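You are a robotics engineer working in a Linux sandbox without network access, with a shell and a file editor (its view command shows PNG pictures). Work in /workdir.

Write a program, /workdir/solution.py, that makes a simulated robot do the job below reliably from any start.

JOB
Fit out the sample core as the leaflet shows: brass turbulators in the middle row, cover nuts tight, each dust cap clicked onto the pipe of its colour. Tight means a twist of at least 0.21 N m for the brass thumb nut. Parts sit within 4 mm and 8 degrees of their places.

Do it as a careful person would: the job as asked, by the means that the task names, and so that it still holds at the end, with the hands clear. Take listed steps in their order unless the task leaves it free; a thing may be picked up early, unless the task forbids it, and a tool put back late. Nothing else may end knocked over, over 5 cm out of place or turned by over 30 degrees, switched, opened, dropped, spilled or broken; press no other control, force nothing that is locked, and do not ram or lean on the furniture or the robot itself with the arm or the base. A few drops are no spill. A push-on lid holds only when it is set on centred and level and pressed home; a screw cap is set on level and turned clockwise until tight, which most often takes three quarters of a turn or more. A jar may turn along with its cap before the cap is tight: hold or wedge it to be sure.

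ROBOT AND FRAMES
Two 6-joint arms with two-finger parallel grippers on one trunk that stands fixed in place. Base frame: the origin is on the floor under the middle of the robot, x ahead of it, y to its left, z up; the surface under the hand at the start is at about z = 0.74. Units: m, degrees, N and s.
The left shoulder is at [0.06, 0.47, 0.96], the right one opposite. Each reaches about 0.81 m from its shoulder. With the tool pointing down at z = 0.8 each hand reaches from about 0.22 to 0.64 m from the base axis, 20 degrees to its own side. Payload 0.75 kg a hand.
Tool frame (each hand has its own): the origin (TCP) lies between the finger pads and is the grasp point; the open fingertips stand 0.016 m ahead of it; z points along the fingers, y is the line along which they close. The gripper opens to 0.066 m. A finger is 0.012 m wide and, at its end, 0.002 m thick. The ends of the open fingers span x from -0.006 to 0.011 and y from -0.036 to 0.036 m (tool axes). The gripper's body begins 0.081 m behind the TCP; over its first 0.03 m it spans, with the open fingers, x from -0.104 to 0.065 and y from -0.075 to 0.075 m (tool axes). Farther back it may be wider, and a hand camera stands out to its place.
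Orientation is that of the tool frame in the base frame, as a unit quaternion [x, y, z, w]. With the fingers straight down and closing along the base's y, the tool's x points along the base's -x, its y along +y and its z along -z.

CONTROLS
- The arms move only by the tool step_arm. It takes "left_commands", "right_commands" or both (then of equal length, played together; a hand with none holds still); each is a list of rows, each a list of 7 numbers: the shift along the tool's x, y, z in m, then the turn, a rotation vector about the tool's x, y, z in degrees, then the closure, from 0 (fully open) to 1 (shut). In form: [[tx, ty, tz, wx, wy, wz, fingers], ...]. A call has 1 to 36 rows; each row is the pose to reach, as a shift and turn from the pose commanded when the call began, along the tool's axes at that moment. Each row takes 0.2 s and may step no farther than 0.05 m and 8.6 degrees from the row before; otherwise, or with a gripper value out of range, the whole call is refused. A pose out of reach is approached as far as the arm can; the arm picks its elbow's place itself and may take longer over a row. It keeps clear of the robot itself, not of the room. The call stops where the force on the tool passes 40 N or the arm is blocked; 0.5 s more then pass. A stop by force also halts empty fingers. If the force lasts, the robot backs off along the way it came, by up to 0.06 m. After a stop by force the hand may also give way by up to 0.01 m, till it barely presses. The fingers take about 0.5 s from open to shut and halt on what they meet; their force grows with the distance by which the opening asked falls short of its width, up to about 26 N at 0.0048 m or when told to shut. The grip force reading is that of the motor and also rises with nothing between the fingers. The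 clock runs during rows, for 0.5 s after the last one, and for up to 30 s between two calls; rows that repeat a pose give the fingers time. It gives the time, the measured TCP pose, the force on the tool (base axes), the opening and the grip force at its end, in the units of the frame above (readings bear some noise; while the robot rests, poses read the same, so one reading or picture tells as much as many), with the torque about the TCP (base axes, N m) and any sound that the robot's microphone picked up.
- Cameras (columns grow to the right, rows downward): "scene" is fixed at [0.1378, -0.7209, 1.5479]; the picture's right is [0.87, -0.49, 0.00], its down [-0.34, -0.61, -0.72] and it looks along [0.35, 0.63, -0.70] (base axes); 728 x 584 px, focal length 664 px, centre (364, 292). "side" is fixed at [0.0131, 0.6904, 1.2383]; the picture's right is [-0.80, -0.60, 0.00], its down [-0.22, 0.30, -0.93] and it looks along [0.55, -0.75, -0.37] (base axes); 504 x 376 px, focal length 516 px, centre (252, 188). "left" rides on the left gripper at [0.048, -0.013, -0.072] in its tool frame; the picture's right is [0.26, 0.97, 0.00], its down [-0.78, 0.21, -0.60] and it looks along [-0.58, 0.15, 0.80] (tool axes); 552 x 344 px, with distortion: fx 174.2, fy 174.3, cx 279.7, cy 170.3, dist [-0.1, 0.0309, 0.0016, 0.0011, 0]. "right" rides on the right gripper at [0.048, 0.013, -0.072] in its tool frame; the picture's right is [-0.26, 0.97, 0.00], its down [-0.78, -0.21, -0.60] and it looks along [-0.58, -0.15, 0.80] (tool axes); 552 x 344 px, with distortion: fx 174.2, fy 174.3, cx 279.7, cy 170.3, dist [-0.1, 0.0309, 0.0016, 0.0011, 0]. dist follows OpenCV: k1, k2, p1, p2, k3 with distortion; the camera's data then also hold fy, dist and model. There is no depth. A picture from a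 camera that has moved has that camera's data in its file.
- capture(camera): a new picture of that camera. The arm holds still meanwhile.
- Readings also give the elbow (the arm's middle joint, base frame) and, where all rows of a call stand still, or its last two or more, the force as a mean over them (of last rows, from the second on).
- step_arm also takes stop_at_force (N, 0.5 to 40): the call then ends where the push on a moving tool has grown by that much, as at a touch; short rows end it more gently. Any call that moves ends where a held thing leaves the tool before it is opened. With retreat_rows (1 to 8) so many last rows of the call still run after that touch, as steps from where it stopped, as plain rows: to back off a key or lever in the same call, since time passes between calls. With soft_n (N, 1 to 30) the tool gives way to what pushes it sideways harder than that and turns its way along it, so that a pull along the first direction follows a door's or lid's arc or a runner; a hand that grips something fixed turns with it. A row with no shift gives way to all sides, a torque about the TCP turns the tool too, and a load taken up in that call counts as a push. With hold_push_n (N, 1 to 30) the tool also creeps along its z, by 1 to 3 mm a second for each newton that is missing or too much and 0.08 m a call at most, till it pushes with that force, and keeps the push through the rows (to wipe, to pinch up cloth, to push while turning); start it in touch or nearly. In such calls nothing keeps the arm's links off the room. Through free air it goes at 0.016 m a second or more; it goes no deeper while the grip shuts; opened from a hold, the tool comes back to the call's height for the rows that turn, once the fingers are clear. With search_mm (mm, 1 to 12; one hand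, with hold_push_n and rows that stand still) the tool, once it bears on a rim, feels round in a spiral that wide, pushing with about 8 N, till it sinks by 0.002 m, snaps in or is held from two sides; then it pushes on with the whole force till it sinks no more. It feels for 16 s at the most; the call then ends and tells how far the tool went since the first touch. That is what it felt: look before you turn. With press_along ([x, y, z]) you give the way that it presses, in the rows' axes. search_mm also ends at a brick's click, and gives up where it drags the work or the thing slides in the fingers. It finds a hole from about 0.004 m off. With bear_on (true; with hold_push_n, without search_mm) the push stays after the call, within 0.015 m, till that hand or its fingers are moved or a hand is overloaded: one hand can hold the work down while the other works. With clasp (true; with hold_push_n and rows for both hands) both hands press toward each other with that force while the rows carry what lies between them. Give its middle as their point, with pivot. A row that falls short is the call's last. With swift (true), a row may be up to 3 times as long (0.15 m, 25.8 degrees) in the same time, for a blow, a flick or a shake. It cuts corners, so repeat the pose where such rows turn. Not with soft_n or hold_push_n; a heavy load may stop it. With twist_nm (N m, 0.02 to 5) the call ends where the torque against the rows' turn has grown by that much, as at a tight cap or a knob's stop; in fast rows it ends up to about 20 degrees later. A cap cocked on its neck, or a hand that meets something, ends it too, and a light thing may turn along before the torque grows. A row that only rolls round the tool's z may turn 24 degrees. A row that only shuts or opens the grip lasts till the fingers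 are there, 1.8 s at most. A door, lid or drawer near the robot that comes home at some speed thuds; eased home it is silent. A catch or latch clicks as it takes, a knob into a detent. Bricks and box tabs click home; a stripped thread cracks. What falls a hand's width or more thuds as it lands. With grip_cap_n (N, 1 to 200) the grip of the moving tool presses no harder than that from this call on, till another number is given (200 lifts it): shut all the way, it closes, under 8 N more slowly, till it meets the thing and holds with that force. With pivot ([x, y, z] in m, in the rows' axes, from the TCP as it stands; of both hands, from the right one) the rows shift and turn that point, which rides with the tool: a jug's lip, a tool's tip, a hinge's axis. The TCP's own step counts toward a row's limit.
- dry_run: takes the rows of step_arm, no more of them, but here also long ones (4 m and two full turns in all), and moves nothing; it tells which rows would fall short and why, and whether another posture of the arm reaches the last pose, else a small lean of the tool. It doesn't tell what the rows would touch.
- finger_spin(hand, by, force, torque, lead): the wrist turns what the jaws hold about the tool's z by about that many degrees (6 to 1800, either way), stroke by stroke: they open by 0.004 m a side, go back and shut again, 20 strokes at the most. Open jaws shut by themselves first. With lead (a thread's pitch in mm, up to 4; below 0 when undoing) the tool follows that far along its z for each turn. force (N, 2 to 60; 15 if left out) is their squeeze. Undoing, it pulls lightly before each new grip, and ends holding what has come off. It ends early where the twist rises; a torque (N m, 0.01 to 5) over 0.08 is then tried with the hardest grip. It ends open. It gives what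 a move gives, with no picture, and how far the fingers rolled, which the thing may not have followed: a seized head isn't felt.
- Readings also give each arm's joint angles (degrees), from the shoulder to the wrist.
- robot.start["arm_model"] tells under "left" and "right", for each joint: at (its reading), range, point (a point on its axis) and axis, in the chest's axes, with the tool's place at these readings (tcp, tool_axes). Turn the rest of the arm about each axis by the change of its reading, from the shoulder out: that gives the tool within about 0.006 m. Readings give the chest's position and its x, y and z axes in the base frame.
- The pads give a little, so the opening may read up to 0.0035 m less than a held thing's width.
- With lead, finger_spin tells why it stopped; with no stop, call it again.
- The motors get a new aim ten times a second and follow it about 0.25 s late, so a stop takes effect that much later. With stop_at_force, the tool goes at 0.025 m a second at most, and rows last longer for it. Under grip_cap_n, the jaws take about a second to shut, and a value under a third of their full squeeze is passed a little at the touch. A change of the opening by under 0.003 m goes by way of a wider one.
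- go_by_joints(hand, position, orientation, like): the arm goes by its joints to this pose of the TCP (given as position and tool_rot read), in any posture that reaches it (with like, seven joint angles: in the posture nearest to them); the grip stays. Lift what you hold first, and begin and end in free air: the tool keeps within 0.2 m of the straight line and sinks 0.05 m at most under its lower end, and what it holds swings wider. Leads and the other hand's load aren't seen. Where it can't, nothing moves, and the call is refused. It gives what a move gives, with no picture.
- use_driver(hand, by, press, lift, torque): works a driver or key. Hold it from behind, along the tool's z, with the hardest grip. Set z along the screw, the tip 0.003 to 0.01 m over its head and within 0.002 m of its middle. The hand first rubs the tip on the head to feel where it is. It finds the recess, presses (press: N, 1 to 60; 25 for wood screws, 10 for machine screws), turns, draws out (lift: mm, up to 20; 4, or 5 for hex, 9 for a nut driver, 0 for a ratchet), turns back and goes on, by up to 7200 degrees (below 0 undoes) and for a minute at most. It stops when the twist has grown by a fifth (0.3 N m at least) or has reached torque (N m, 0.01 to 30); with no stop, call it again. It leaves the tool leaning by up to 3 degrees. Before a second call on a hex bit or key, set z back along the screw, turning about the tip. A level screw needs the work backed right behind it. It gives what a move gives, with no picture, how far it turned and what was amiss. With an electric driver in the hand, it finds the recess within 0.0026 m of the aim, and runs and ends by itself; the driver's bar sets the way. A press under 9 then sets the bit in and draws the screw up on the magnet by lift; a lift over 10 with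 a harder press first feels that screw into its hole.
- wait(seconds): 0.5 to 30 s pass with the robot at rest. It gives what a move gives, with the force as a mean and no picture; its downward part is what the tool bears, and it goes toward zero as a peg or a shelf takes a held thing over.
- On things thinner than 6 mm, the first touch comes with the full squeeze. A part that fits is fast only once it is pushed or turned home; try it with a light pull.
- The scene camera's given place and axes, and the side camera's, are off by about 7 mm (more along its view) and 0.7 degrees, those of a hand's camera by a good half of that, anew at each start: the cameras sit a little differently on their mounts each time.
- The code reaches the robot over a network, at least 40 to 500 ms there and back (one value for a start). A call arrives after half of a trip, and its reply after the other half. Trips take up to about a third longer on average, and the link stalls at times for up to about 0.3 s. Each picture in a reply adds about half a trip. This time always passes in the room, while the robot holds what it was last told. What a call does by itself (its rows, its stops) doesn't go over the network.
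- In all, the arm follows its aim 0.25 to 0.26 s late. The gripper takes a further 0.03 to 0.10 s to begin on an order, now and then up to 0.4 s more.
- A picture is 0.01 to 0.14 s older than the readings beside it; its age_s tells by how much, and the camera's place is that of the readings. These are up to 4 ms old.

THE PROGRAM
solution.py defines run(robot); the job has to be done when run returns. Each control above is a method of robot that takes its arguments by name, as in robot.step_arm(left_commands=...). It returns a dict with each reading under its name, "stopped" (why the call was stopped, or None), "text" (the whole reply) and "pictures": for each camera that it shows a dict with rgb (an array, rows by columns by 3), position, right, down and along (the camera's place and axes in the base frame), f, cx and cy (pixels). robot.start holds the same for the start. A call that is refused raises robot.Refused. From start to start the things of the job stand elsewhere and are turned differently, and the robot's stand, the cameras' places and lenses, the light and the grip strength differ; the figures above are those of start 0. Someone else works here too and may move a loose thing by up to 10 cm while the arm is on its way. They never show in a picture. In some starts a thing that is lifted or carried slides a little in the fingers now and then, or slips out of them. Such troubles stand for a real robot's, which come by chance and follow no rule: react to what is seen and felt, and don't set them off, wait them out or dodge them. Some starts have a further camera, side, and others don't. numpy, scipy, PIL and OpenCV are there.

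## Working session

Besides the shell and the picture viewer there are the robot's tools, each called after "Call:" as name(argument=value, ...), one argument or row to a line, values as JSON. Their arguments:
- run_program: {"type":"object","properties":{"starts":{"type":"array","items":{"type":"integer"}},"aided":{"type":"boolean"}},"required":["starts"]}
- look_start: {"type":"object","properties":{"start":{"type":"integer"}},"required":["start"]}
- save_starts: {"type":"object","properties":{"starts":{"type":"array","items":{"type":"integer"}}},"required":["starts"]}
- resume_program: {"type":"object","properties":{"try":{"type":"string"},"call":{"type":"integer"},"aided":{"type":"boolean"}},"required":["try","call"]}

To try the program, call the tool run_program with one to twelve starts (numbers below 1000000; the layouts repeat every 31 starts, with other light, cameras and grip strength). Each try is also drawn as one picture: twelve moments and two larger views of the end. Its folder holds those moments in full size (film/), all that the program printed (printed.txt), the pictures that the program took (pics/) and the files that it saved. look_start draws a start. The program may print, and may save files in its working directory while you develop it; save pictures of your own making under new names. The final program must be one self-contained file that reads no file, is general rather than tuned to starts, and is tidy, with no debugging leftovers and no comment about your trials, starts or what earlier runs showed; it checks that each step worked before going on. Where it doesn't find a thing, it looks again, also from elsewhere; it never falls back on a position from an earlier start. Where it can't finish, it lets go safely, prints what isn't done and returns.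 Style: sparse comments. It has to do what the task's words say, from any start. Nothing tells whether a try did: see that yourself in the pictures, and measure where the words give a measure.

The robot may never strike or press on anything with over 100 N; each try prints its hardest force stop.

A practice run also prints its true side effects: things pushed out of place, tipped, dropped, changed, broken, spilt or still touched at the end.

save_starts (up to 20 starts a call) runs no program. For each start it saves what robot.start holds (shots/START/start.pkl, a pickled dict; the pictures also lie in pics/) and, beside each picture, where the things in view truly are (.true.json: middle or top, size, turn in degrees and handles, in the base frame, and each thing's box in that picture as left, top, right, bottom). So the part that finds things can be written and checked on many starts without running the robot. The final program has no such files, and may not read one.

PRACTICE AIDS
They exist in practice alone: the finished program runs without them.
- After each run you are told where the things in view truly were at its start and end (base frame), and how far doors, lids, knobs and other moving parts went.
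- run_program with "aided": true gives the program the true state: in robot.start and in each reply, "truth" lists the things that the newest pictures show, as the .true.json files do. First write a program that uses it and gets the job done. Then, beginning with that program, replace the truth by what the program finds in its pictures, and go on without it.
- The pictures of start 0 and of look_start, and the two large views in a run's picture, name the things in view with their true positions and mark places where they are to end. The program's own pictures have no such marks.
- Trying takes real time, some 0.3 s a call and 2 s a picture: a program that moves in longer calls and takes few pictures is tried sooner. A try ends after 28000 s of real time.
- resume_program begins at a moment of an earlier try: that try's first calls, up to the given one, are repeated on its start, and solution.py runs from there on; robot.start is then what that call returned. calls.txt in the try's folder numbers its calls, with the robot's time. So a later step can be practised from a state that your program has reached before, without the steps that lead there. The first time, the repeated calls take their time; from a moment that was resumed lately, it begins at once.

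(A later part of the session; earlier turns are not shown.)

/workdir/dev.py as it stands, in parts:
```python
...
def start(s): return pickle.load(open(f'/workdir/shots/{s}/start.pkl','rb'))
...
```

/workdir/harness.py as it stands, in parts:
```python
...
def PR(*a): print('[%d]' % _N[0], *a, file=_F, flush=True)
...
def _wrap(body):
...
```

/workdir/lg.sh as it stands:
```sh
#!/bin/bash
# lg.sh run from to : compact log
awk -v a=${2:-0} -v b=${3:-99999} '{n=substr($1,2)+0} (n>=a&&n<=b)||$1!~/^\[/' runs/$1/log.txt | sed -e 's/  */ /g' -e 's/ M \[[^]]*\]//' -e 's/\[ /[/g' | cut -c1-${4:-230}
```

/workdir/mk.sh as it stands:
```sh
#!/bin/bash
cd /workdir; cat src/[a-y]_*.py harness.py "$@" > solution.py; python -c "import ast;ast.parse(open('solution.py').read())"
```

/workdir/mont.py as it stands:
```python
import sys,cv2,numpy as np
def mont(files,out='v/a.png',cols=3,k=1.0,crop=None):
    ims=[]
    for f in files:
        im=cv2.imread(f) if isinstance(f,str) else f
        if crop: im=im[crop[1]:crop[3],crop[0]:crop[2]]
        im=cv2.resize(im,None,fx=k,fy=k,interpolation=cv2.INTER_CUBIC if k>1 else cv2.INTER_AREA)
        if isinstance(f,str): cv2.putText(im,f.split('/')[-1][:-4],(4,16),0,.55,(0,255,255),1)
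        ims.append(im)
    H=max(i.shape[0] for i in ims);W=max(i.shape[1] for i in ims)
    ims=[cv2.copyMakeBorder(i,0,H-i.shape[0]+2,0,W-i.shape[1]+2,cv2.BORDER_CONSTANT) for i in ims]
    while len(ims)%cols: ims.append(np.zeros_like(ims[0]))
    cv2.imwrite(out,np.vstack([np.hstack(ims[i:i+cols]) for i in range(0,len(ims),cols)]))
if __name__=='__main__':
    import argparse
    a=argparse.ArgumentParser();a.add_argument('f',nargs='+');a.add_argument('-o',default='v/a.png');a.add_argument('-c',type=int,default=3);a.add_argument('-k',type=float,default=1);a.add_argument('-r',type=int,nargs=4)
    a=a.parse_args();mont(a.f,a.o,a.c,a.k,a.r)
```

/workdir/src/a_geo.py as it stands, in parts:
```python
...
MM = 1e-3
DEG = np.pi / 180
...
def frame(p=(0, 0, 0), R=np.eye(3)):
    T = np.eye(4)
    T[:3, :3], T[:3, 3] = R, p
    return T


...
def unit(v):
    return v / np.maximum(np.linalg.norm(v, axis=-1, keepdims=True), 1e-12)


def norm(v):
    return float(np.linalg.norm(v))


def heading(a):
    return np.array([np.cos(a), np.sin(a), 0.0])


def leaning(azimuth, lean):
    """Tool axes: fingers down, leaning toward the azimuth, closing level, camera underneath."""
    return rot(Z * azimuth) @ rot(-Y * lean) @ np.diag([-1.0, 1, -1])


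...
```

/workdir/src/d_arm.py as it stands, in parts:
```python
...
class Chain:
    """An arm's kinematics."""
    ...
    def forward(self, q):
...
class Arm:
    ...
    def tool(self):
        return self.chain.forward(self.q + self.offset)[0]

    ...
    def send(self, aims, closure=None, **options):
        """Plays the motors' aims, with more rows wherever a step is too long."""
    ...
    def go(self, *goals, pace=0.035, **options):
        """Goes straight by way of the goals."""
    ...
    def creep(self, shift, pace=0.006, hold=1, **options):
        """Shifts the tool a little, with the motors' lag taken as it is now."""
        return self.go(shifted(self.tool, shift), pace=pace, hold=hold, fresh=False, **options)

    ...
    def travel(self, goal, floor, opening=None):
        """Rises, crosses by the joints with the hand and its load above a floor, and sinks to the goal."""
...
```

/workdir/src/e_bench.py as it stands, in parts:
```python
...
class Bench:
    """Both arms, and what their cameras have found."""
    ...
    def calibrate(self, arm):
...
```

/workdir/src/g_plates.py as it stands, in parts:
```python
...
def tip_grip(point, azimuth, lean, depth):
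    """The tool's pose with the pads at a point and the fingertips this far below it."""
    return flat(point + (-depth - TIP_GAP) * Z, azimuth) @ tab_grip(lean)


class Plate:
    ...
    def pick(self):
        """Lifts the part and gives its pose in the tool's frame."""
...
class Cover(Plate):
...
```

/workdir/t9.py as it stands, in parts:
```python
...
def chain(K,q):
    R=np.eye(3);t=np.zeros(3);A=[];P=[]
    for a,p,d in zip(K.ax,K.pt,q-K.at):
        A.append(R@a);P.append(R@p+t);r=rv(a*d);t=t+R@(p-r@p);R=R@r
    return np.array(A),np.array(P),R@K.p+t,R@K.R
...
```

View /workdir/v/a.png

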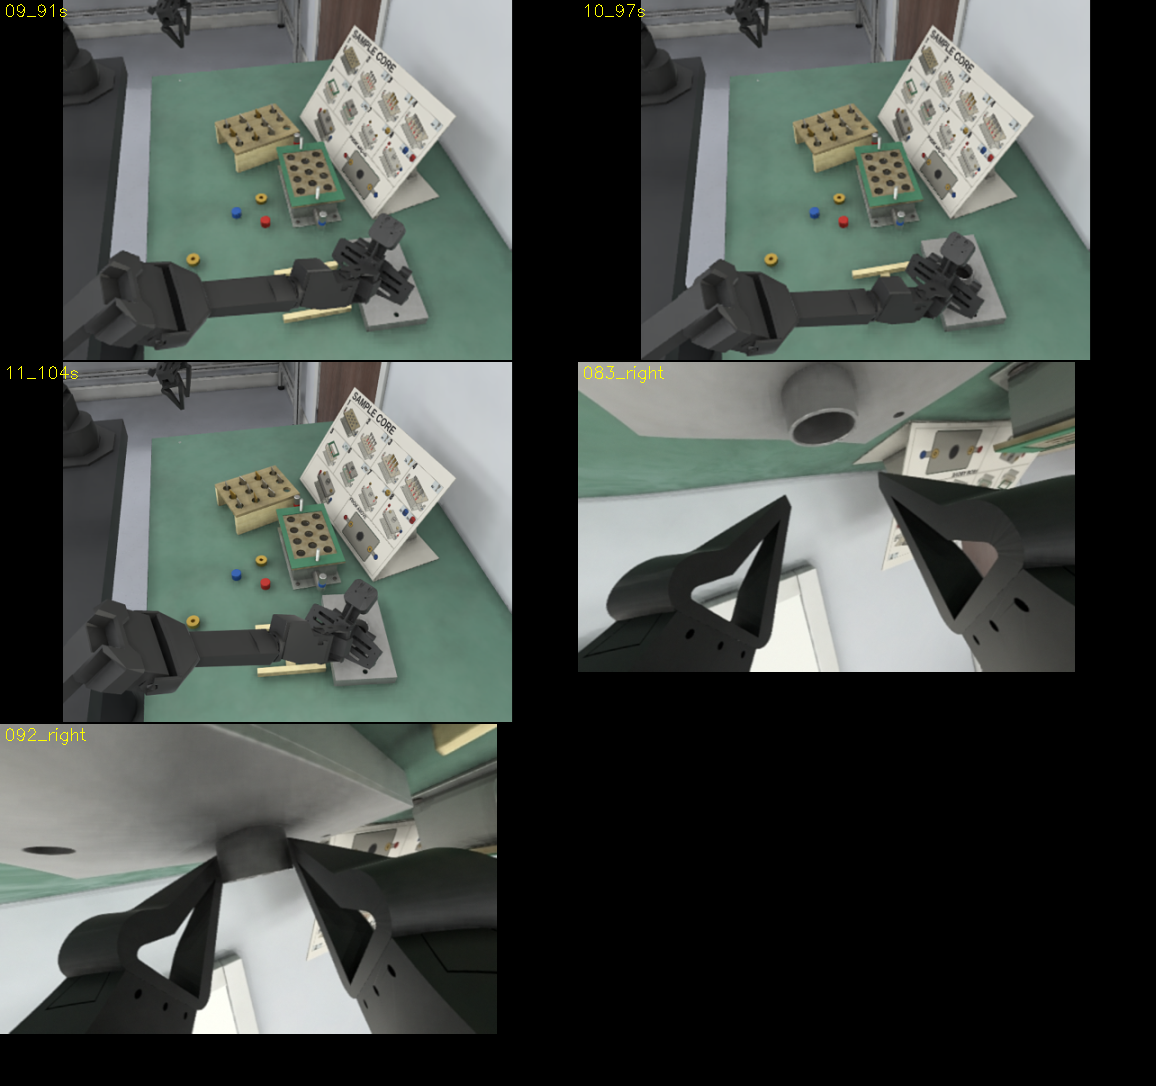

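```bash
cd /workdir && cat > t37.py <<'E'
from dev import *
for run in sys.argv[1:]:
    L=pickle.load(open('runs/'+run+'/log.pkl','rb'));s=start(int(run.split('start')[1])%31)
    ch={k:Chain(s['arm_model'][k],np.round(s['chest position'],2)) for k in('left','right')}
    D=[]
    for m in L['moves']:
        T,ax,pt=ch[m['side']].forward(m['q']);sh=ch[m['side']].shoulder;h=unit((pt[4]-sh)*(X+Y))
        tau=np.cross(ax,T[:3,3]-pt)@m['F']+ax@m['M']
        D.append((m['n'],(m['aim']-m['q'])[1]/DEG,tau[1],(pt[2]-sh)@h,(pt[4]-sh)@h,(T[:3,3]-sh)@h,m['op'],(m['aim']-m['q'])[2]/DEG,tau[2]))
    D=np.array(D);A=np.column_stack([np.ones(len(D)),D[:,[1,3,4,5]]]);w=np.ones(len(D))
    for _ in range(8):
        c=np.linalg.lstsq(A*w[:,None],D[:,2]*w,rcond=None)[0];r=D[:,2]-A@c;w=1/np.sqrt(1+(r/.2)**2)
    print(run,c,np.median(abs(r)))
    for d,rr in zip(D,r):
        if abs(rr)>.8 or d[1]<-3.3: print(d,'%.2f'%rr,'motor %.1f'%(d[2]-A[0,0]*c[0]-d[3:6]@c[2:]))
E
python t37.py 021_start4 021_start0
```

```text
021_start4 [ 0.6  -1.08 10.65  1.21 -9.  ] 0.5454929860393678
[ 3.   -0.   -0.26  0.09  0.39  0.39  0.07 -0.13 -0.37] 1.20 motor 1.2
[ 8.   -2.41 -0.49  0.17  0.47  0.58  0.07  0.07 -2.76] -0.90 motor 1.7
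[10.   -0.71  1.61  0.27  0.57  0.7   0.07 -0.47  3.19] 2.95 motor 3.7
[18.   -0.43  2.05  0.23  0.53  0.64  0.07 -0.85  3.67] 3.64 motor 4.1
[20.    0.04  0.09  0.26  0.56  0.66  0.07 -2.05  1.69] 2.01 motor 2.0
[22.   -0.37  0.39  0.27  0.56  0.67  0.07 -1.24  2.04] 1.91 motor 2.3
[37.   -2.33  2.19  0.2   0.35  0.5   0.02  0.11 -0.01] 1.00 motor 3.5
[39.   -2.47  1.97  0.19  0.41  0.54  0.02 -0.67  1.36] 1.10 motor 3.7
[42.   -4.04  0.86  0.28  0.56  0.67  0.02  1.86 -1.7 ] -1.70 motor 2.6
[44.   -1.34  1.06  0.28  0.56  0.66  0.02  0.23  2.38] 1.38 motor 2.8
[50.   -0.64 -0.23  0.28  0.56  0.67  0.02 -0.27  0.56] 0.86 motor 1.5
[51.   -2.96  0.39  0.28  0.56  0.67  0.02  0.17 -1.64] -1.03 motor 2.2
[52.   -2.91 -0.42  0.28  0.56  0.67  0.02  0.19 -1.64] -1.79 motor 1.3
[53.   -0.52 -2.26  0.28  0.56  0.67  0.02 -0.08 -0.85] -1.04 motor -0.5
[57.   -0.38 -2.3   0.28  0.56  0.67  0.02 -0.   -2.13] -0.97 motor -0.6
[61.   -0.07 -0.08  0.28  0.56  0.67  0.03 -0.19 -0.06] 1.57 motor 1.6
[63.   -2.62  2.93  0.25  0.55  0.67  0.03 -1.73  2.15] 2.20 motor 5.0
[69.   -0.42 -0.52  0.28  0.54  0.69  0.06 -0.19 -0.21] 1.02 motor 1.5
[71.   -0.64 -2.04  0.29  0.54  0.69  0.06 -0.64  0.16] -0.81 motor -0.1
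[75.   -7.14  7.23  0.29  0.54  0.68  0.04  0.26  1.1 ] 1.42 motor 9.1
[77.    0.    1.69  0.27  0.52  0.65  0.04  0.    0.75] 3.46 motor 3.5
021_start0 [-4.04 -1.05 -6.29  5.41  3.07] 0.9230147458090605
[ 8.   -0.73 -1.54  0.17  0.47  0.58  0.07  0.51 -1.29] -1.48 motor -0.7
[10.   -2.42 -0.07  0.17  0.44  0.56  0.07  0.52 -2.26] -1.59 motor 1.0
[12.   -0.59  1.15  0.21  0.51  0.57  0.07 -0.49  2.57] 1.41 motor 2.0
[14.   -2.48 -0.14  0.16  0.43  0.52  0.07  0.12 -2.18] -1.63 motor 1.0
[18.   -0.21  1.7   0.23  0.53  0.58  0.07 -1.39  3.35] 2.32 motor 2.5
[20.   -2.6  -0.49  0.21  0.5   0.57  0.07  0.06 -2.72] -2.35 motor 0.4
[22.   -2.33  0.28  0.17  0.43  0.53  0.07 -0.18 -1.84] -1.03 motor 1.4
[24.   -0.21  0.67  0.2   0.48  0.58  0.07 -1.12  2.43] 1.35 motor 1.6
[36.   -2.3   2.37  0.19  0.43  0.47  0.03 -0.76  1.74] 1.46 motor 3.9
[38.   -2.25  1.84  0.16  0.42  0.46  0.03 -1.01  1.27] 0.84 motor 3.2
[39.   -0.03  1.52  0.24  0.53  0.57  0.03 -1.49  3.19] 2.44 motor 2.5
[41.   -0.15  0.96  0.25  0.54  0.57  0.03 -1.35  2.8 ] 1.74 motor 1.9
[43.   -0.38  0.91  0.25  0.54  0.57  0.03 -0.84  2.43] 1.46 motor 1.9
[48.   -2.8   0.82  0.25  0.54  0.57  0.03  0.1  -0.32] -1.16 motor 1.8
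[49.   -2.79 -0.07  0.25  0.54  0.57  0.03  0.13 -2.58] -2.04 motor 0.9
[50.   -2.74  0.29  0.25  0.54  0.57  0.03  0.03 -1.49] -1.63 motor 1.2
[54.   -0.25 -1.7   0.25  0.54  0.57  0.03 -0.02 -1.42] -1.00 motor -0.7
[56.   -0.45 -1.46  0.25  0.54  0.57  0.03  0.24 -1.82] -0.96 motor -0.5
[58.   -0.61 -1.23  0.25  0.54  0.57  0.03 -0.06 -1.58] -0.88 motor -0.2
[62.   -2.32  0.24  0.17  0.46  0.56  0.03 -0.08 -1.93] -1.27 motor 1.2
[64.   -2.55  0.72  0.15  0.42  0.52  0.03  0.53 -1.71] -0.86 motor 1.8
[66.   -0.38 -1.59  0.26  0.54  0.63  0.06 -0.2  -1.63] -1.16 motor -0.8
[68.   -0.49 -1.64  0.26  0.54  0.62  0.06  0.16 -1.34] -1.30 motor -0.8
[69.   -0.48 -2.32  0.27  0.54  0.62  0.06  0.09 -2.04] -1.94 motor -1.4
[72.   -0.57 -2.42  0.27  0.54  0.62  0.04  0.1  -0.47] -2.10 motor -1.5
[73.   -3.94  5.1   0.26  0.54  0.62  0.04 -0.68  2.85] 1.83 motor 6.0
[76.   -1.23  3.12  0.24  0.54  0.62  0.04 -0.38  4.32] 2.59 motor 3.9
[78.   -3.55  2.05  0.24  0.53  0.62  0.04 -0.23 -1.43] -0.90 motor 2.8
[80.   -1.31  2.04  0.24  0.53  0.62  0.04 -0.25  1.06] 1.43 motor 2.8
[83.   -3.53  2.83  0.24  0.53  0.62  0.04 -0.23  0.45] -0.11 motor 3.6
[84.   -1.21  2.17  0.24  0.53  0.62  0.04 -0.15  2.37] 1.67 motor 2.9
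[85.   -1.08  2.1   0.24  0.53  0.62  0.04 -0.18  1.62] 1.73 motor 2.9
[86.   -1.14  2.64  0.24  0.53  0.62  0.04 -0.08  2.79] 2.21 motor 3.4
[87.   -1.26  1.61  0.24  0.53  0.62  0.04  0.18  1.56] 1.06 motor 2.4
[88.   -3.48  2.96  0.24  0.53  0.62  0.04 -0.37 -0.5 ] 0.09 motor 3.7
[89.   -1.14  3.03  0.24  0.53  0.62  0.04 -0.95  3.52] 2.61 motor 3.8
[91.   -0.88  1.69  0.24  0.53  0.62  0.04 -0.24  1.22] 1.54 motor 2.5
[93.   -0.8   1.48  0.24  0.53  0.62  0.04 -0.49  0.78] 1.42 motor 2.3
[95.   -0.85  1.02  0.25  0.53  0.62  0.04 -0.35  0.48] 0.92 motor 1.8
[99.   -0.99 -1.63  0.25  0.53  0.62  0.05 -0.29 -1.88] -1.86 motor -0.8
[101.    -2.39   0.09   0.17   0.46   0.56   0.05   0.09  -2.16] -1.49 motor 1.0
```

```bash
cd /workdir && cat > x13.py <<'E'
def body(robot):
    B=Bench(robot);L,R=B.arms
    B.calibrate(R)
    c=Cover(B);c.grips=lambda:[(0,tip_grip(4*MM*heading(15*DEG),15*DEG,54*DEG,-5*MM))]
    held=c.pick();T0=R.tool;sh=R.chain.shoulder
    def at(r,z): return frame(sh*(X+Y)+r*heading(15*DEG)+z*Z,leaning(15*DEG,54*DEG))
    for z in(.89,.81):
        R.go(at(.56,z+.05),pace=.02)
        for r in(.6,.63,.66,.69,.72,.75) if z>.85 else (.6,.63,.66,.69):
            R.go(at(r,z),pace=.01);a=R.tool
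            R.creep(.03*Z,pace=.005,hold=4);PR('TEST',r,z,'rise %.1f'%((R.tool-a)[2,3]*1e3))
            if R.tool[2,3]-a[2,3]<.008:
                R.send([R.aim]*10);PR('later rise %.1f'%((R.tool-a)[2,3]*1e3));break
        if R.tool[2,3]-a[2,3]<.008:
            R.go(at(r-.08,z-.03),pace=.005)
    R.go(at(.56,.9),pace=.02)
run=_wrap(body)
E
./mk.sh x13.py
```

```text
(no output)
```

Call:
run_program(
  starts=[0,6],
)

```text
start 0: the program ran to its end; ended at 55 s after 36 calls; force stops 0; side effects: hx cover is still touched; picture: runs/022_start0/film.png
truly, at the start (base frame, m): steel turbulator middle [0.429, 0.25, 0.786], turned -86.0 degrees; steel turbulator middle [0.447, 0.172, 0.786], turned -77.0 degrees; steel turbulator middle [0.473, 0.261, 0.786], turned -68.0 degrees; steel turbulator middle [0.483, 0.222, 0.786], turned -86.0 degrees; steel turbulator middle [0.527, 0.232, 0.786], turned -77.0 degrees; steel turbulator middle [0.537, 0.194, 0.786], turned -68.0 degrees; steel turbulator middle [0.563, 0.282, 0.786], turned -86.0 degrees; steel turbulator middle [0.572, 0.243, 0.786], turned -77.0 degrees; brass turbulator middle [0.438, 0.211, 0.786], turned -68.0 degrees; brass turbulator middle [0.492, 0.183, 0.786], turned -86.0 degrees; brass turbulator middle [0.518, 0.271, 0.786], turned -77.0 degrees; header gasket middle [0.502, -0.328, 0.757], turned -75.0 degrees; header cover middle [0.675, -0.349, 0.765], turned -96.0 degrees; brass thumb nut middle [0.377, -0.04, 0.747], turned -120.0 degrees; brass thumb nut middle [0.282, -0.318, 0.747], turned -72.0 degrees; red dust cap middle [0.322, -0.043, 0.748], turned -20.0 degrees
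truly, at the end (base frame, m): steel turbulator middle [0.429, 0.25, 0.786], turned -86.0 degrees; steel turbulator middle [0.447, 0.172, 0.786], turned -77.0 degrees; steel turbulator middle [0.473, 0.261, 0.786], turned -68.0 degrees; steel turbulator middle [0.483, 0.222, 0.786], turned -86.0 degrees; steel turbulator middle [0.527, 0.232, 0.786], turned -77.0 degrees; steel turbulator middle [0.537, 0.194, 0.786], turned -68.0 degrees; steel turbulator middle [0.563, 0.282, 0.786], turned -86.0 degrees; steel turbulator middle [0.572, 0.243, 0.786], turned -77.0 degrees; brass turbulator middle [0.438, 0.211, 0.786], turned -68.0 degrees; brass turbulator middle [0.492, 0.183, 0.786], turned -86.0 degrees; brass turbulator middle [0.518, 0.271, 0.786], turned -77.0 degrees; header gasket middle [0.502, -0.328, 0.757], turned -75.0 degrees; header cover middle [0.671, -0.352, 0.803], turned -97.0 degrees; brass thumb nut middle [0.377, -0.04, 0.747], turned -120.0 degrees; brass thumb nut middle [0.282, -0.318, 0.747], turned -72.0 degrees; red dust cap middle [0.322, -0.043, 0.748], turned -20.0 degrees
<run_path>.Trouble: a joint would pass its limit

start 6: the program ran to its end; ended at 56 s after 38 calls; force stops 0; side effects: hx cover is still touched; picture: runs/022_start6/film.png
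truly, at the start (base frame, m): steel turbulator middle [0.447, 0.228, 0.786], turned -71.0 degrees; steel turbulator middle [0.485, 0.158, 0.786], turned -62.0 degrees; steel turbulator middle [0.488, 0.25, 0.786], turned -53.0 degrees; steel turbulator middle [0.506, 0.215, 0.786], turned -71.0 degrees; steel turbulator middle [0.547, 0.237, 0.786], turned -62.0 degrees; steel turbulator middle [0.566, 0.201, 0.786], turned -53.0 degrees; steel turbulator middle [0.569, 0.294, 0.786], turned -71.0 degrees; steel turbulator middle [0.587, 0.258, 0.786], turned -62.0 degrees; brass turbulator middle [0.466, 0.193, 0.786], turned -53.0 degrees; brass turbulator middle [0.525, 0.18, 0.786], turned -71.0 degrees; brass turbulator middle [0.528, 0.272, 0.786], turned -62.0 degrees; header gasket middle [0.48, -0.363, 0.757], turned -92.0 degrees; header cover middle [0.632, -0.323, 0.765], turned -89.0 degrees; brass thumb nut middle [0.261, -0.18, 0.747], turned -85.0 degrees; brass thumb nut middle [0.387, -0.047, 0.747], turned -104.0 degrees; red dust cap middle [0.337, -0.161, 0.748], turned 36.0 degrees
truly, at the end (base frame, m): steel turbulator middle [0.447, 0.228, 0.786], turned -71.0 degrees; steel turbulator middle [0.485, 0.158, 0.786], turned -62.0 degrees; steel turbulator middle [0.488, 0.25, 0.786], turned -53.0 degrees; steel turbulator middle [0.506, 0.215, 0.786], turned -71.0 degrees; steel turbulator middle [0.547, 0.237, 0.786], turned -62.0 degrees; steel turbulator middle [0.566, 0.201, 0.786], turned -53.0 degrees; steel turbulator middle [0.569, 0.294, 0.786], turned -71.0 degrees; steel turbulator middle [0.587, 0.258, 0.786], turned -62.0 degrees; brass turbulator middle [0.466, 0.193, 0.786], turned -53.0 degrees; brass turbulator middle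 [0.525, 0.18, 0.786], turned -71.0 degrees; brass turbulator middle [0.528, 0.272, 0.786], turned -62.0 degrees; header gasket middle [0.48, -0.363, 0.757], turned -92.0 degrees; header cover middle [0.608, -0.325, 0.905], turned -91.0 degrees; brass thumb nut middle [0.261, -0.18, 0.747], turned -85.0 degrees; brass thumb nut middle [0.387, -0.047, 0.747], turned -104.0 degrees; red dust cap middle [0.337, -0.161, 0.748], turned 36.0 degrees
<run_path>.Trouble: a joint would pass its limit
```

```bash
cd /workdir && ./lg.sh 022_start0 33; ./lg.sh 022_start6 33
```

```text
[33] mv r 3 [670.39 -346.17 788.42] q [12. 46. 91. 13. -12. -18.] lag [-0.14 -0.53 0.09 0.27 -0.16 -0.06] F [0. 0.7 2.1] op 60.0 0.0 t 49.9 
[34] mv r 2 [669.2 -346.95 785.11] q [12. 46. 91. 13. -11. -17.] lag [-0.13 -0.56 0.14 0.14 -0.13 -0.08] F [-2. -0.6 2.3] op 60.0 0.1 t 51.0 
[35] mv r 5 [669. -347.81 784.32] q [12. 46. 91. 12. -11. -16.] lag [0.05 -0.61 0.08 1.73 -0.13 -1.48] F [-0.7 1.1 4.1] op 42.3 26.0 t 52.9 
[36] mv r 7 [665.47 -350.1 822.26] q [12. 41. 93. 27. -6. -31.] lag [0.02 -3.49 -0.15 -3.04 -0.13 2.95] F [7.4 1.3 -9.6] op 42.3 25.6 t 55.0 
[36] Traceback (most recent call last):
 File "solution.py", line 1378, in run
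 try: body(_Rb(robot))
 ~~~~^^^^^^^^^^^^
 File "solution.py", line 1391, in body
 R.go(at(.56,z+.05),pace=.02)
 ~~~~^^^^^^^^^^^^^^^^^^^^^^^^
 File "solution.py", line 749, in go
 return self.follow(self.joints(poses), **options)
 ~~~~~~~~~~~^^^^^^^
 File "solution.py", line 692, in joints
 raise Trouble("a joint would pass its limit")
<run_path>.Trouble: a joint would pass its limit

[33] mv r 3 [621.23 -322.8 785.98] q [14. 41. 103. -7. -19. 8.] lag [0. -0.31 -0.93 0.23 0.07 -0.19] F [-6.3 -2. 3.7] op 60.0 0.1 t 47.3 
[34] mv r 2 [623.11 -323.75 785.57] q [14. 41. 102. -7. -19. 8.] lag [0.06 -0.34 -0.63 0.71 0.09 -0.93] F [-5.6 -1.6 3.6] op 60.0 0.0 t 48.3 
[35] mv r 2 [622.98 -324.81 784.97] q [14. 41. 102. -6. -19. 7.] lag [0.12 -0.34 0.09 0.56 -0.44 -0.6 ] F [1.6 0.1 2.7] op 60.0 0.1 t 49.3 
[36] mv r 5 [622.87 -324.57 784.87] q [14. 42. 102. -5. -19. 6.] lag [0.01 -0.38 0.02 -0.27 -0.2 0.1 ] F [1.7 0.7 4.5] op 42.1 27.6 t 51.2 
[37] mv r 7 [618.54 -326.79 819.69] q [14. 36. 104. -6. -13. 7.] lag [0.05 -3.55 -0.32 -1.54 0.13 1.54] F [7.1 0.9 -9.1] op 42.1 27.8 t 53.2 
[38] mv r 9 [599.03 -326.68 925.63] q [15. 19. 106. -10. 1. 13.] lag [0.14 -3.32 -0.99 10.21 -0.19 -10.19] F [1.4 -0.1 -8.7] op 42.1 28.6 t 55.7 
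[38] Traceback (most recent call last):
 File "solution.py", line 1378, in run
 try: body(_Rb(robot))
 ~~~~^^^^^^^^^^^^
 File "solution.py", line 1393, in body
 R.go(at(r,z),pace=.01);a=R.tool
 ~~~~^^^^^^^^^^^^^^^^^^
 File "solution.py", line 749, in go
 return self.follow(self.joints(poses), **options)
 ~~~~~~~~~~~^^^^^^^
 File "solution.py", line 692, in joints
 raise Trouble("a joint would pass its limit")
<run_path>.Trouble: a joint would pass its limit
```

```bash
cd /workdir && cat > x13.py <<'E'
def body(robot):
    B=Bench(robot);L,R=B.arms
    B.calibrate(R)
    c=Cover(B);c.grips=lambda:[(0,tip_grip(4*MM*heading(15*DEG),15*DEG,45*DEG,-5*MM))]
    held=c.pick();T0=R.tool;sh=R.chain.shoulder
    def at(r,z): return frame(sh*(X+Y)+r*heading(15*DEG)+z*Z,leaning(15*DEG,45*DEG))
    R.travel(at(.56,.95),.78)
    for r in(.6,.63,.66,.68,.70,.72):
        R.go(at(r,.89),pace=.01);a=R.tool
        R.creep(.03*Z,pace=.005,hold=4);PR('TEST',r,'rise %.1f'%((R.tool-a)[2,3]*1e3))
        if R.tool[2,3]-a[2,3]<.008:
            R.send([R.aim]*10);PR('later rise %.1f'%((R.tool-a)[2,3]*1e3))
    for r,z in((.7,.87),(.68,.85),(.66,.85),(.64,.85),(.6,.87)): R.go(at(r,z),pace=.005)
run=_wrap(body)
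E
./mk.sh x13.py
```

```text
(no output)
```

Call:
run_program(
  starts=[6],
)

```text
start 6: the program ran to its end; ended at 57 s after 38 calls; force stops 0; side effects: hx cover is still touched; picture: runs/023_start6/film.png
truly, at the start (base frame, m): steel turbulator middle [0.447, 0.228, 0.786], turned -71.0 degrees; steel turbulator middle [0.485, 0.158, 0.786], turned -62.0 degrees; steel turbulator middle [0.488, 0.25, 0.786], turned -53.0 degrees; steel turbulator middle [0.506, 0.215, 0.786], turned -71.0 degrees; steel turbulator middle [0.547, 0.237, 0.786], turned -62.0 degrees; steel turbulator middle [0.566, 0.201, 0.786], turned -53.0 degrees; steel turbulator middle [0.569, 0.294, 0.786], turned -71.0 degrees; steel turbulator middle [0.587, 0.258, 0.786], turned -62.0 degrees; brass turbulator middle [0.466, 0.193, 0.786], turned -53.0 degrees; brass turbulator middle [0.525, 0.18, 0.786], turned -71.0 degrees; brass turbulator middle [0.528, 0.272, 0.786], turned -62.0 degrees; header gasket middle [0.48, -0.363, 0.757], turned -92.0 degrees; header cover middle [0.632, -0.323, 0.765], turned -89.0 degrees; brass thumb nut middle [0.261, -0.18, 0.747], turned -85.0 degrees; brass thumb nut middle [0.387, -0.047, 0.747], turned -104.0 degrees; red dust cap middle [0.337, -0.161, 0.748], turned 36.0 degrees
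truly, at the end (base frame, m): steel turbulator middle [0.447, 0.228, 0.786], turned -71.0 degrees; steel turbulator middle [0.485, 0.158, 0.786], turned -62.0 degrees; steel turbulator middle [0.488, 0.25, 0.786], turned -53.0 degrees; steel turbulator middle [0.506, 0.215, 0.786], turned -71.0 degrees; steel turbulator middle [0.547, 0.237, 0.786], turned -62.0 degrees; steel turbulator middle [0.566, 0.201, 0.786], turned -53.0 degrees; steel turbulator middle [0.569, 0.294, 0.786], turned -71.0 degrees; steel turbulator middle [0.587, 0.258, 0.786], turned -62.0 degrees; brass turbulator middle [0.466, 0.193, 0.786], turned -53.0 degrees; brass turbulator middle [0.525, 0.18, 0.786], turned -71.0 degrees; brass turbulator middle [0.528, 0.272, 0.786], turned -62.0 degrees; header gasket middle [0.48, -0.363, 0.757], turned -92.0 degrees; header cover middle [0.618, -0.324, 0.904], turned -91.0 degrees; brass thumb nut middle [0.261, -0.18, 0.747], turned -85.0 degrees; brass thumb nut middle [0.387, -0.047, 0.747], turned -104.0 degrees; red dust cap middle [0.337, -0.161, 0.748], turned 36.0 degrees
<run_path>.Trouble: a joint would pass its limit
```

```bash
cd /workdir && ./lg.sh 023_start6 33
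```

```text
[33] mv r 3 [618.85 -328.85 783.94] q [14. 40. 97. -16. -0. 17.] lag [0.14 0.23 -0.64 15.55 -0.74 -15.72] F [-7.3 -1.4 6.2] op 60.2 0.1 t 46.7 
[34] mv r 3 [624.39 -325.58 783.34] q [14. 41. 97. -7. -4. 9.] lag [-0.17 0.08 -0.09 -1.81 -0.59 1.38] F [0.3 0.9 3.9] op 60.2 0.0 t 47.9 
[35] mv r 2 [624.46 -325.41 783.13] q [14. 41. 97. -25. -4. 26.] lag [0.06 0.1 0.05 1.65 -0.86 -1.89] F [0.3 0.4 5.9] op 60.2 0.0 t 48.9 
[36] mv r 5 [624.42 -324.12 783.28] q [14. 41. 97. -23. -5. 24.] lag [-0.01 0.07 -0.12 -0.26 -0.27 0.18] F [-0.6 0. 7.3] op 42.1 27.6 t 50.8 
[37] >> step_arm None ["right hand out of reach, approached as far as the arm can: row 4 (row 4: the arm can't take that pose from this posture; short by 0.004 m and 1.0 degrees)"]
[37] mv r 7 [616. -325.9 792.32] q [14. 38. 99. -73. -2. 75.] lag [-0.16 -6.09 -1.58 -82.25 -2.46 81.86] F [5.8 2.1 -10.2] op 42.1 27.9 t 52.6 
[38] >> step_arm None ['right hand out of reach, approached as far as the arm can: row 16 (row 16: joint 4 at its end (1 is at the shoulder); short by 0.004 m and 1.0 degrees)']
[38] mv r 18 [607.35 -325. 923.26] q [15. 21. 101. 175. -12. -172.] lag [-0.05 -5.3 -2.75 5.23 -5.11 -5.17] F [8.6 3. -7.2] op 42.1 28.5 t 57.1 
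[38] Traceback (most recent call last):
 File "solution.py", line 1378, in run
 try: body(_Rb(robot))
 ~~~~^^^^^^^^^^^^
 File "solution.py", line 1392, in body
 R.go(at(r,.89),pace=.01);a=R.tool
 ~~~~^^^^^^^^^^^^^^^^^^^^
 File "solution.py", line 749, in go
 return self.follow(self.joints(poses), **options)
 ~~~~~~~~~~~^^^^^^^
 File "solution.py", line 692, in joints
 raise Trouble("a joint would pass its limit")
<run_path>.Trouble: a joint would pass its limit
```

```bash
cd /workdir && cat > x13.py <<'E'
def body(robot):
    B=Bench(robot);L,R=B.arms
    B.calibrate(R)
    c=Cover(B);c.grips=lambda:[(0,tip_grip(4*MM*heading(15*DEG),15*DEG,20*DEG,-5*MM))]
    held=c.pick();T0=R.tool;sh=R.chain.shoulder
    def at(r,z,l): return frame(sh*(X+Y)+r*heading(15*DEG)+z*Z,leaning(15*DEG,l*DEG))
    R.travel(at(.56,.95,20),.78)
    for r,l in((.6,20),(.63,25),(.66,32),(.68,38),(.70,42),(.72,48),(.74,54)):
        R.go(at(r,.91,l),pace=.01);a=R.tool
        R.creep(.03*Z,pace=.005,hold=4);PR('TEST',r,'rise %.1f'%((R.tool-a)[2,3]*1e3))
        if R.tool[2,3]-a[2,3]<.008:
            R.send([R.aim]*10);PR('later rise %.1f'%((R.tool-a)[2,3]*1e3))
    for r,z,l in((.7,.89,42),(.68,.87,38),(.66,.87,32),(.64,.87,28),(.6,.87,20)): R.go(at(r,z,l),pace=.005)
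run=_wrap(body)
E
./mk.sh x13.py
```

```text
(no output)
```

Call:
run_program(
  starts=[6],
)

```text
start 6: the program ran to its end; ended at 54 s after 37 calls; force stops 0; side effects: hx cover is still touched; picture: runs/024_start6/film.png
truly, at the start (base frame, m): steel turbulator middle [0.447, 0.228, 0.786], turned -71.0 degrees; steel turbulator middle [0.485, 0.158, 0.786], turned -62.0 degrees; steel turbulator middle [0.488, 0.25, 0.786], turned -53.0 degrees; steel turbulator middle [0.506, 0.215, 0.786], turned -71.0 degrees; steel turbulator middle [0.547, 0.237, 0.786], turned -62.0 degrees; steel turbulator middle [0.566, 0.201, 0.786], turned -53.0 degrees; steel turbulator middle [0.569, 0.294, 0.786], turned -71.0 degrees; steel turbulator middle [0.587, 0.258, 0.786], turned -62.0 degrees; brass turbulator middle [0.466, 0.193, 0.786], turned -53.0 degrees; brass turbulator middle [0.525, 0.18, 0.786], turned -71.0 degrees; brass turbulator middle [0.528, 0.272, 0.786], turned -62.0 degrees; header gasket middle [0.48, -0.363, 0.757], turned -92.0 degrees; header cover middle [0.632, -0.323, 0.765], turned -89.0 degrees; brass thumb nut middle [0.261, -0.18, 0.747], turned -85.0 degrees; brass thumb nut middle [0.387, -0.047, 0.747], turned -104.0 degrees; red dust cap middle [0.337, -0.161, 0.748], turned 36.0 degrees
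truly, at the end (base frame, m): steel turbulator middle [0.447, 0.228, 0.786], turned -71.0 degrees; steel turbulator middle [0.485, 0.158, 0.786], turned -62.0 degrees; steel turbulator middle [0.488, 0.25, 0.786], turned -53.0 degrees; steel turbulator middle [0.506, 0.215, 0.786], turned -71.0 degrees; steel turbulator middle [0.547, 0.237, 0.786], turned -62.0 degrees; steel turbulator middle [0.566, 0.201, 0.786], turned -53.0 degrees; steel turbulator middle [0.569, 0.294, 0.786], turned -71.0 degrees; steel turbulator middle [0.587, 0.258, 0.786], turned -62.0 degrees; brass turbulator middle [0.466, 0.193, 0.786], turned -53.0 degrees; brass turbulator middle [0.525, 0.18, 0.786], turned -71.0 degrees; brass turbulator middle [0.528, 0.272, 0.786], turned -62.0 degrees; header gasket middle [0.48, -0.363, 0.757], turned -92.0 degrees; header cover middle [0.598, -0.329, 0.811], turned -90.0 degrees; brass thumb nut middle [0.261, -0.18, 0.747], turned -85.0 degrees; brass thumb nut middle [0.387, -0.047, 0.747], turned -104.0 degrees; red dust cap middle [0.337, -0.161, 0.748], turned 36.0 degrees
<run_path>.Trouble: the right arm was stopped on its way
```

```bash
cd /workdir && ./lg.sh 024_start6 33
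```

```text
[33] mv r 3 [629.15 -321.85 788.73] q [14. 46. 73. 1. 39. 0.] lag [0.19 -0.46 0.21 -0.27 -0.44 0.49] F [0.1 0.1 2.6] op 60.0 0.1 t 47.2 
[34] mv r 2 [628.34 -321.86 787.35] q [14. 46. 73. 1. 40. 1.] lag [0.18 -0.51 -0.19 -0.33 -0.53 0.64] F [-7.5 -2.4 1.6] op 60.0 0.0 t 48.3 
[35] mv r 5 [629.25 -321.79 787.13] q [14. 46. 73. 0. 39. 1.] lag [0.1 -0.54 -0.26 0.09 -0.1 -0.17] F [-1.8 -2.3 4.8] op 42.3 28.1 t 50.1 
[36] mv r 7 [622.65 -322.54 821.15] q [15. 43. 72. 1. 46. 1.] lag [0.06 -3.89 -0.86 -0.08 -0.27 -0.25] F [0.3 -0.8 -8.9] op 42.3 28.1 t 52.1 
[37] >> step_arm stopped in row 5 (right hand): the arm was blocked; the commanded pose is now the measured one ['stops so far: 1', 'stopped in row 5 (right hand): the arm was blocked; the commanded pose is now the measured one']
[37] mv r 6 [596.65 -327.15 833.62] q [15. 41. 72. 0. 55. 2.] lag [0. 0. 0. 0. 0. 0.] F [1.3 -0.4 -2.9] op 42.3 28.1 t 53.7 
[37] Traceback (most recent call last):
 File "solution.py", line 1378, in run
 try: body(_Rb(robot))
 ~~~~^^^^^^^^^^^^
 File "solution.py", line 1390, in body
 R.travel(at(.56,.95,20),.78)
 ~~~~~~~~^^^^^^^^^^^^^^^^^^^^
 File "solution.py", line 799, in travel
 raise Trouble("the %s arm was stopped on its way" % self.side)
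<run_path>.Trouble: the right arm was stopped on its way
```

```bash
cd /workdir && cat > x13.py <<'E'
def body(robot):
    B=Bench(robot);L,R=B.arms
    B.calibrate(R)
    c=Cover(B);c.grips=lambda:[(0,tip_grip(4*MM*heading(15*DEG),15*DEG,22*DEG,-5*MM))]
    held=c.pick();T0=R.tool;sh=R.chain.shoulder
    def at(r,z,l): return frame(sh*(X+Y)+r*heading(15*DEG)+z*Z,leaning(15*DEG,l*DEG))
    def cfg():
        T,ax,pt=R.chain.forward(R.q+R.offset);return np.array([norm((p-sh)[:2]) for p in(pt[2],pt[4],T[:3,3])])
    def test():
        for k in range(3):
            q=R.q;t=R.reply['time_s'];c0=cfg();aim=R.aim.copy();aim[1]=q[1]-6.5*DEG
            R.send([aim]*4);PR('TEST',c0*1e3,'m %.3f'%(c0@(1.14,1.18,.93)),'moved %.2f in %.2f'%((q-R.q)[1]/DEG,R.reply['time_s']-t))
            if k==1 or (q-R.q)[1]>2*DEG: break
        R.way[1]=-1
    R.go(at(.48,.84,22),pace=.005);R.go(at(.48,.96,22),pace=.005)
    for r,l in((.52,22),(.56,22),(.6,22),(.63,25),(.66,32),(.68,38),(.70,42),(.72,48),(.74,54)):
        R.go(at(r,.91,l),pace=.01);test()
run=_wrap(body)
E
./mk.sh x13.py
```

```text
(no output)
```

Call:
run_program(
  starts=[6,0],
)

```text
start 6: the program ran to its end; ended at 106 s after 63 calls; force stops 0; side effects: hx cover is still touched; picture: runs/025_start6/film.png
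truly, at the start (base frame, m): steel turbulator middle [0.447, 0.228, 0.786], turned -71.0 degrees; steel turbulator middle [0.485, 0.158, 0.786], turned -62.0 degrees; steel turbulator middle [0.488, 0.25, 0.786], turned -53.0 degrees; steel turbulator middle [0.506, 0.215, 0.786], turned -71.0 degrees; steel turbulator middle [0.547, 0.237, 0.786], turned -62.0 degrees; steel turbulator middle [0.566, 0.201, 0.786], turned -53.0 degrees; steel turbulator middle [0.569, 0.294, 0.786], turned -71.0 degrees; steel turbulator middle [0.587, 0.258, 0.786], turned -62.0 degrees; brass turbulator middle [0.466, 0.193, 0.786], turned -53.0 degrees; brass turbulator middle [0.525, 0.18, 0.786], turned -71.0 degrees; brass turbulator middle [0.528, 0.272, 0.786], turned -62.0 degrees; header gasket middle [0.48, -0.363, 0.757], turned -92.0 degrees; header cover middle [0.632, -0.323, 0.765], turned -89.0 degrees; brass thumb nut middle [0.261, -0.18, 0.747], turned -85.0 degrees; brass thumb nut middle [0.387, -0.047, 0.747], turned -104.0 degrees; red dust cap middle [0.337, -0.161, 0.748], turned 36.0 degrees
truly, at the end (base frame, m): steel turbulator middle [0.447, 0.228, 0.786], turned -71.0 degrees; steel turbulator middle [0.485, 0.158, 0.786], turned -62.0 degrees; steel turbulator middle [0.488, 0.25, 0.786], turned -53.0 degrees; steel turbulator middle [0.506, 0.215, 0.786], turned -71.0 degrees; steel turbulator middle [0.547, 0.237, 0.786], turned -62.0 degrees; steel turbulator middle [0.566, 0.201, 0.786], turned -53.0 degrees; steel turbulator middle [0.569, 0.294, 0.786], turned -71.0 degrees; steel turbulator middle [0.587, 0.258, 0.786], turned -62.0 degrees; brass turbulator middle [0.466, 0.193, 0.786], turned -53.0 degrees; brass turbulator middle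 [0.525, 0.18, 0.786], turned -71.0 degrees; brass turbulator middle [0.528, 0.272, 0.786], turned -62.0 degrees; header gasket middle [0.48, -0.363, 0.757], turned -92.0 degrees; header cover middle [0.789, -0.274, 0.889], turned -88.0 degrees; brass thumb nut middle [0.261, -0.18, 0.747], turned -85.0 degrees; brass thumb nut middle [0.387, -0.047, 0.747], turned -104.0 degrees; red dust cap middle [0.337, -0.161, 0.748], turned 36.0 degrees

start 0: the program ran to its end; ended at 110 s after 62 calls; force stops 0; side effects: hx cover is still touched; picture: runs/025_start0/film.png
truly, at the start (base frame, m): steel turbulator middle [0.429, 0.25, 0.786], turned -86.0 degrees; steel turbulator middle [0.447, 0.172, 0.786], turned -77.0 degrees; steel turbulator middle [0.473, 0.261, 0.786], turned -68.0 degrees; steel turbulator middle [0.483, 0.222, 0.786], turned -86.0 degrees; steel turbulator middle [0.527, 0.232, 0.786], turned -77.0 degrees; steel turbulator middle [0.537, 0.194, 0.786], turned -68.0 degrees; steel turbulator middle [0.563, 0.282, 0.786], turned -86.0 degrees; steel turbulator middle [0.572, 0.243, 0.786], turned -77.0 degrees; brass turbulator middle [0.438, 0.211, 0.786], turned -68.0 degrees; brass turbulator middle [0.492, 0.183, 0.786], turned -86.0 degrees; brass turbulator middle [0.518, 0.271, 0.786], turned -77.0 degrees; header gasket middle [0.502, -0.328, 0.757], turned -75.0 degrees; header cover middle [0.675, -0.349, 0.765], turned -96.0 degrees; brass thumb nut middle [0.377, -0.04, 0.747], turned -120.0 degrees; brass thumb nut middle [0.282, -0.318, 0.747], turned -72.0 degrees; red dust cap middle [0.322, -0.043, 0.748], turned -20.0 degrees
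truly, at the end (base frame, m): steel turbulator middle [0.429, 0.25, 0.786], turned -86.0 degrees; steel turbulator middle [0.447, 0.172, 0.786], turned -77.0 degrees; steel turbulator middle [0.473, 0.261, 0.786], turned -68.0 degrees; steel turbulator middle [0.483, 0.222, 0.786], turned -86.0 degrees; steel turbulator middle [0.527, 0.232, 0.786], turned -77.0 degrees; steel turbulator middle [0.537, 0.194, 0.786], turned -68.0 degrees; steel turbulator middle [0.563, 0.282, 0.786], turned -86.0 degrees; steel turbulator middle [0.572, 0.243, 0.786], turned -77.0 degrees; brass turbulator middle [0.438, 0.211, 0.786], turned -68.0 degrees; brass turbulator middle [0.492, 0.183, 0.786], turned -86.0 degrees; brass turbulator middle [0.518, 0.271, 0.786], turned -77.0 degrees; header gasket middle [0.502, -0.328, 0.757], turned -75.0 degrees; header cover middle [0.785, -0.279, 0.885], turned -88.0 degrees; brass thumb nut middle [0.377, -0.04, 0.747], turned -120.0 degrees; brass thumb nut middle [0.282, -0.318, 0.747], turned -72.0 degrees; red dust cap middle [0.322, -0.043, 0.748], turned -20.0 degrees
```

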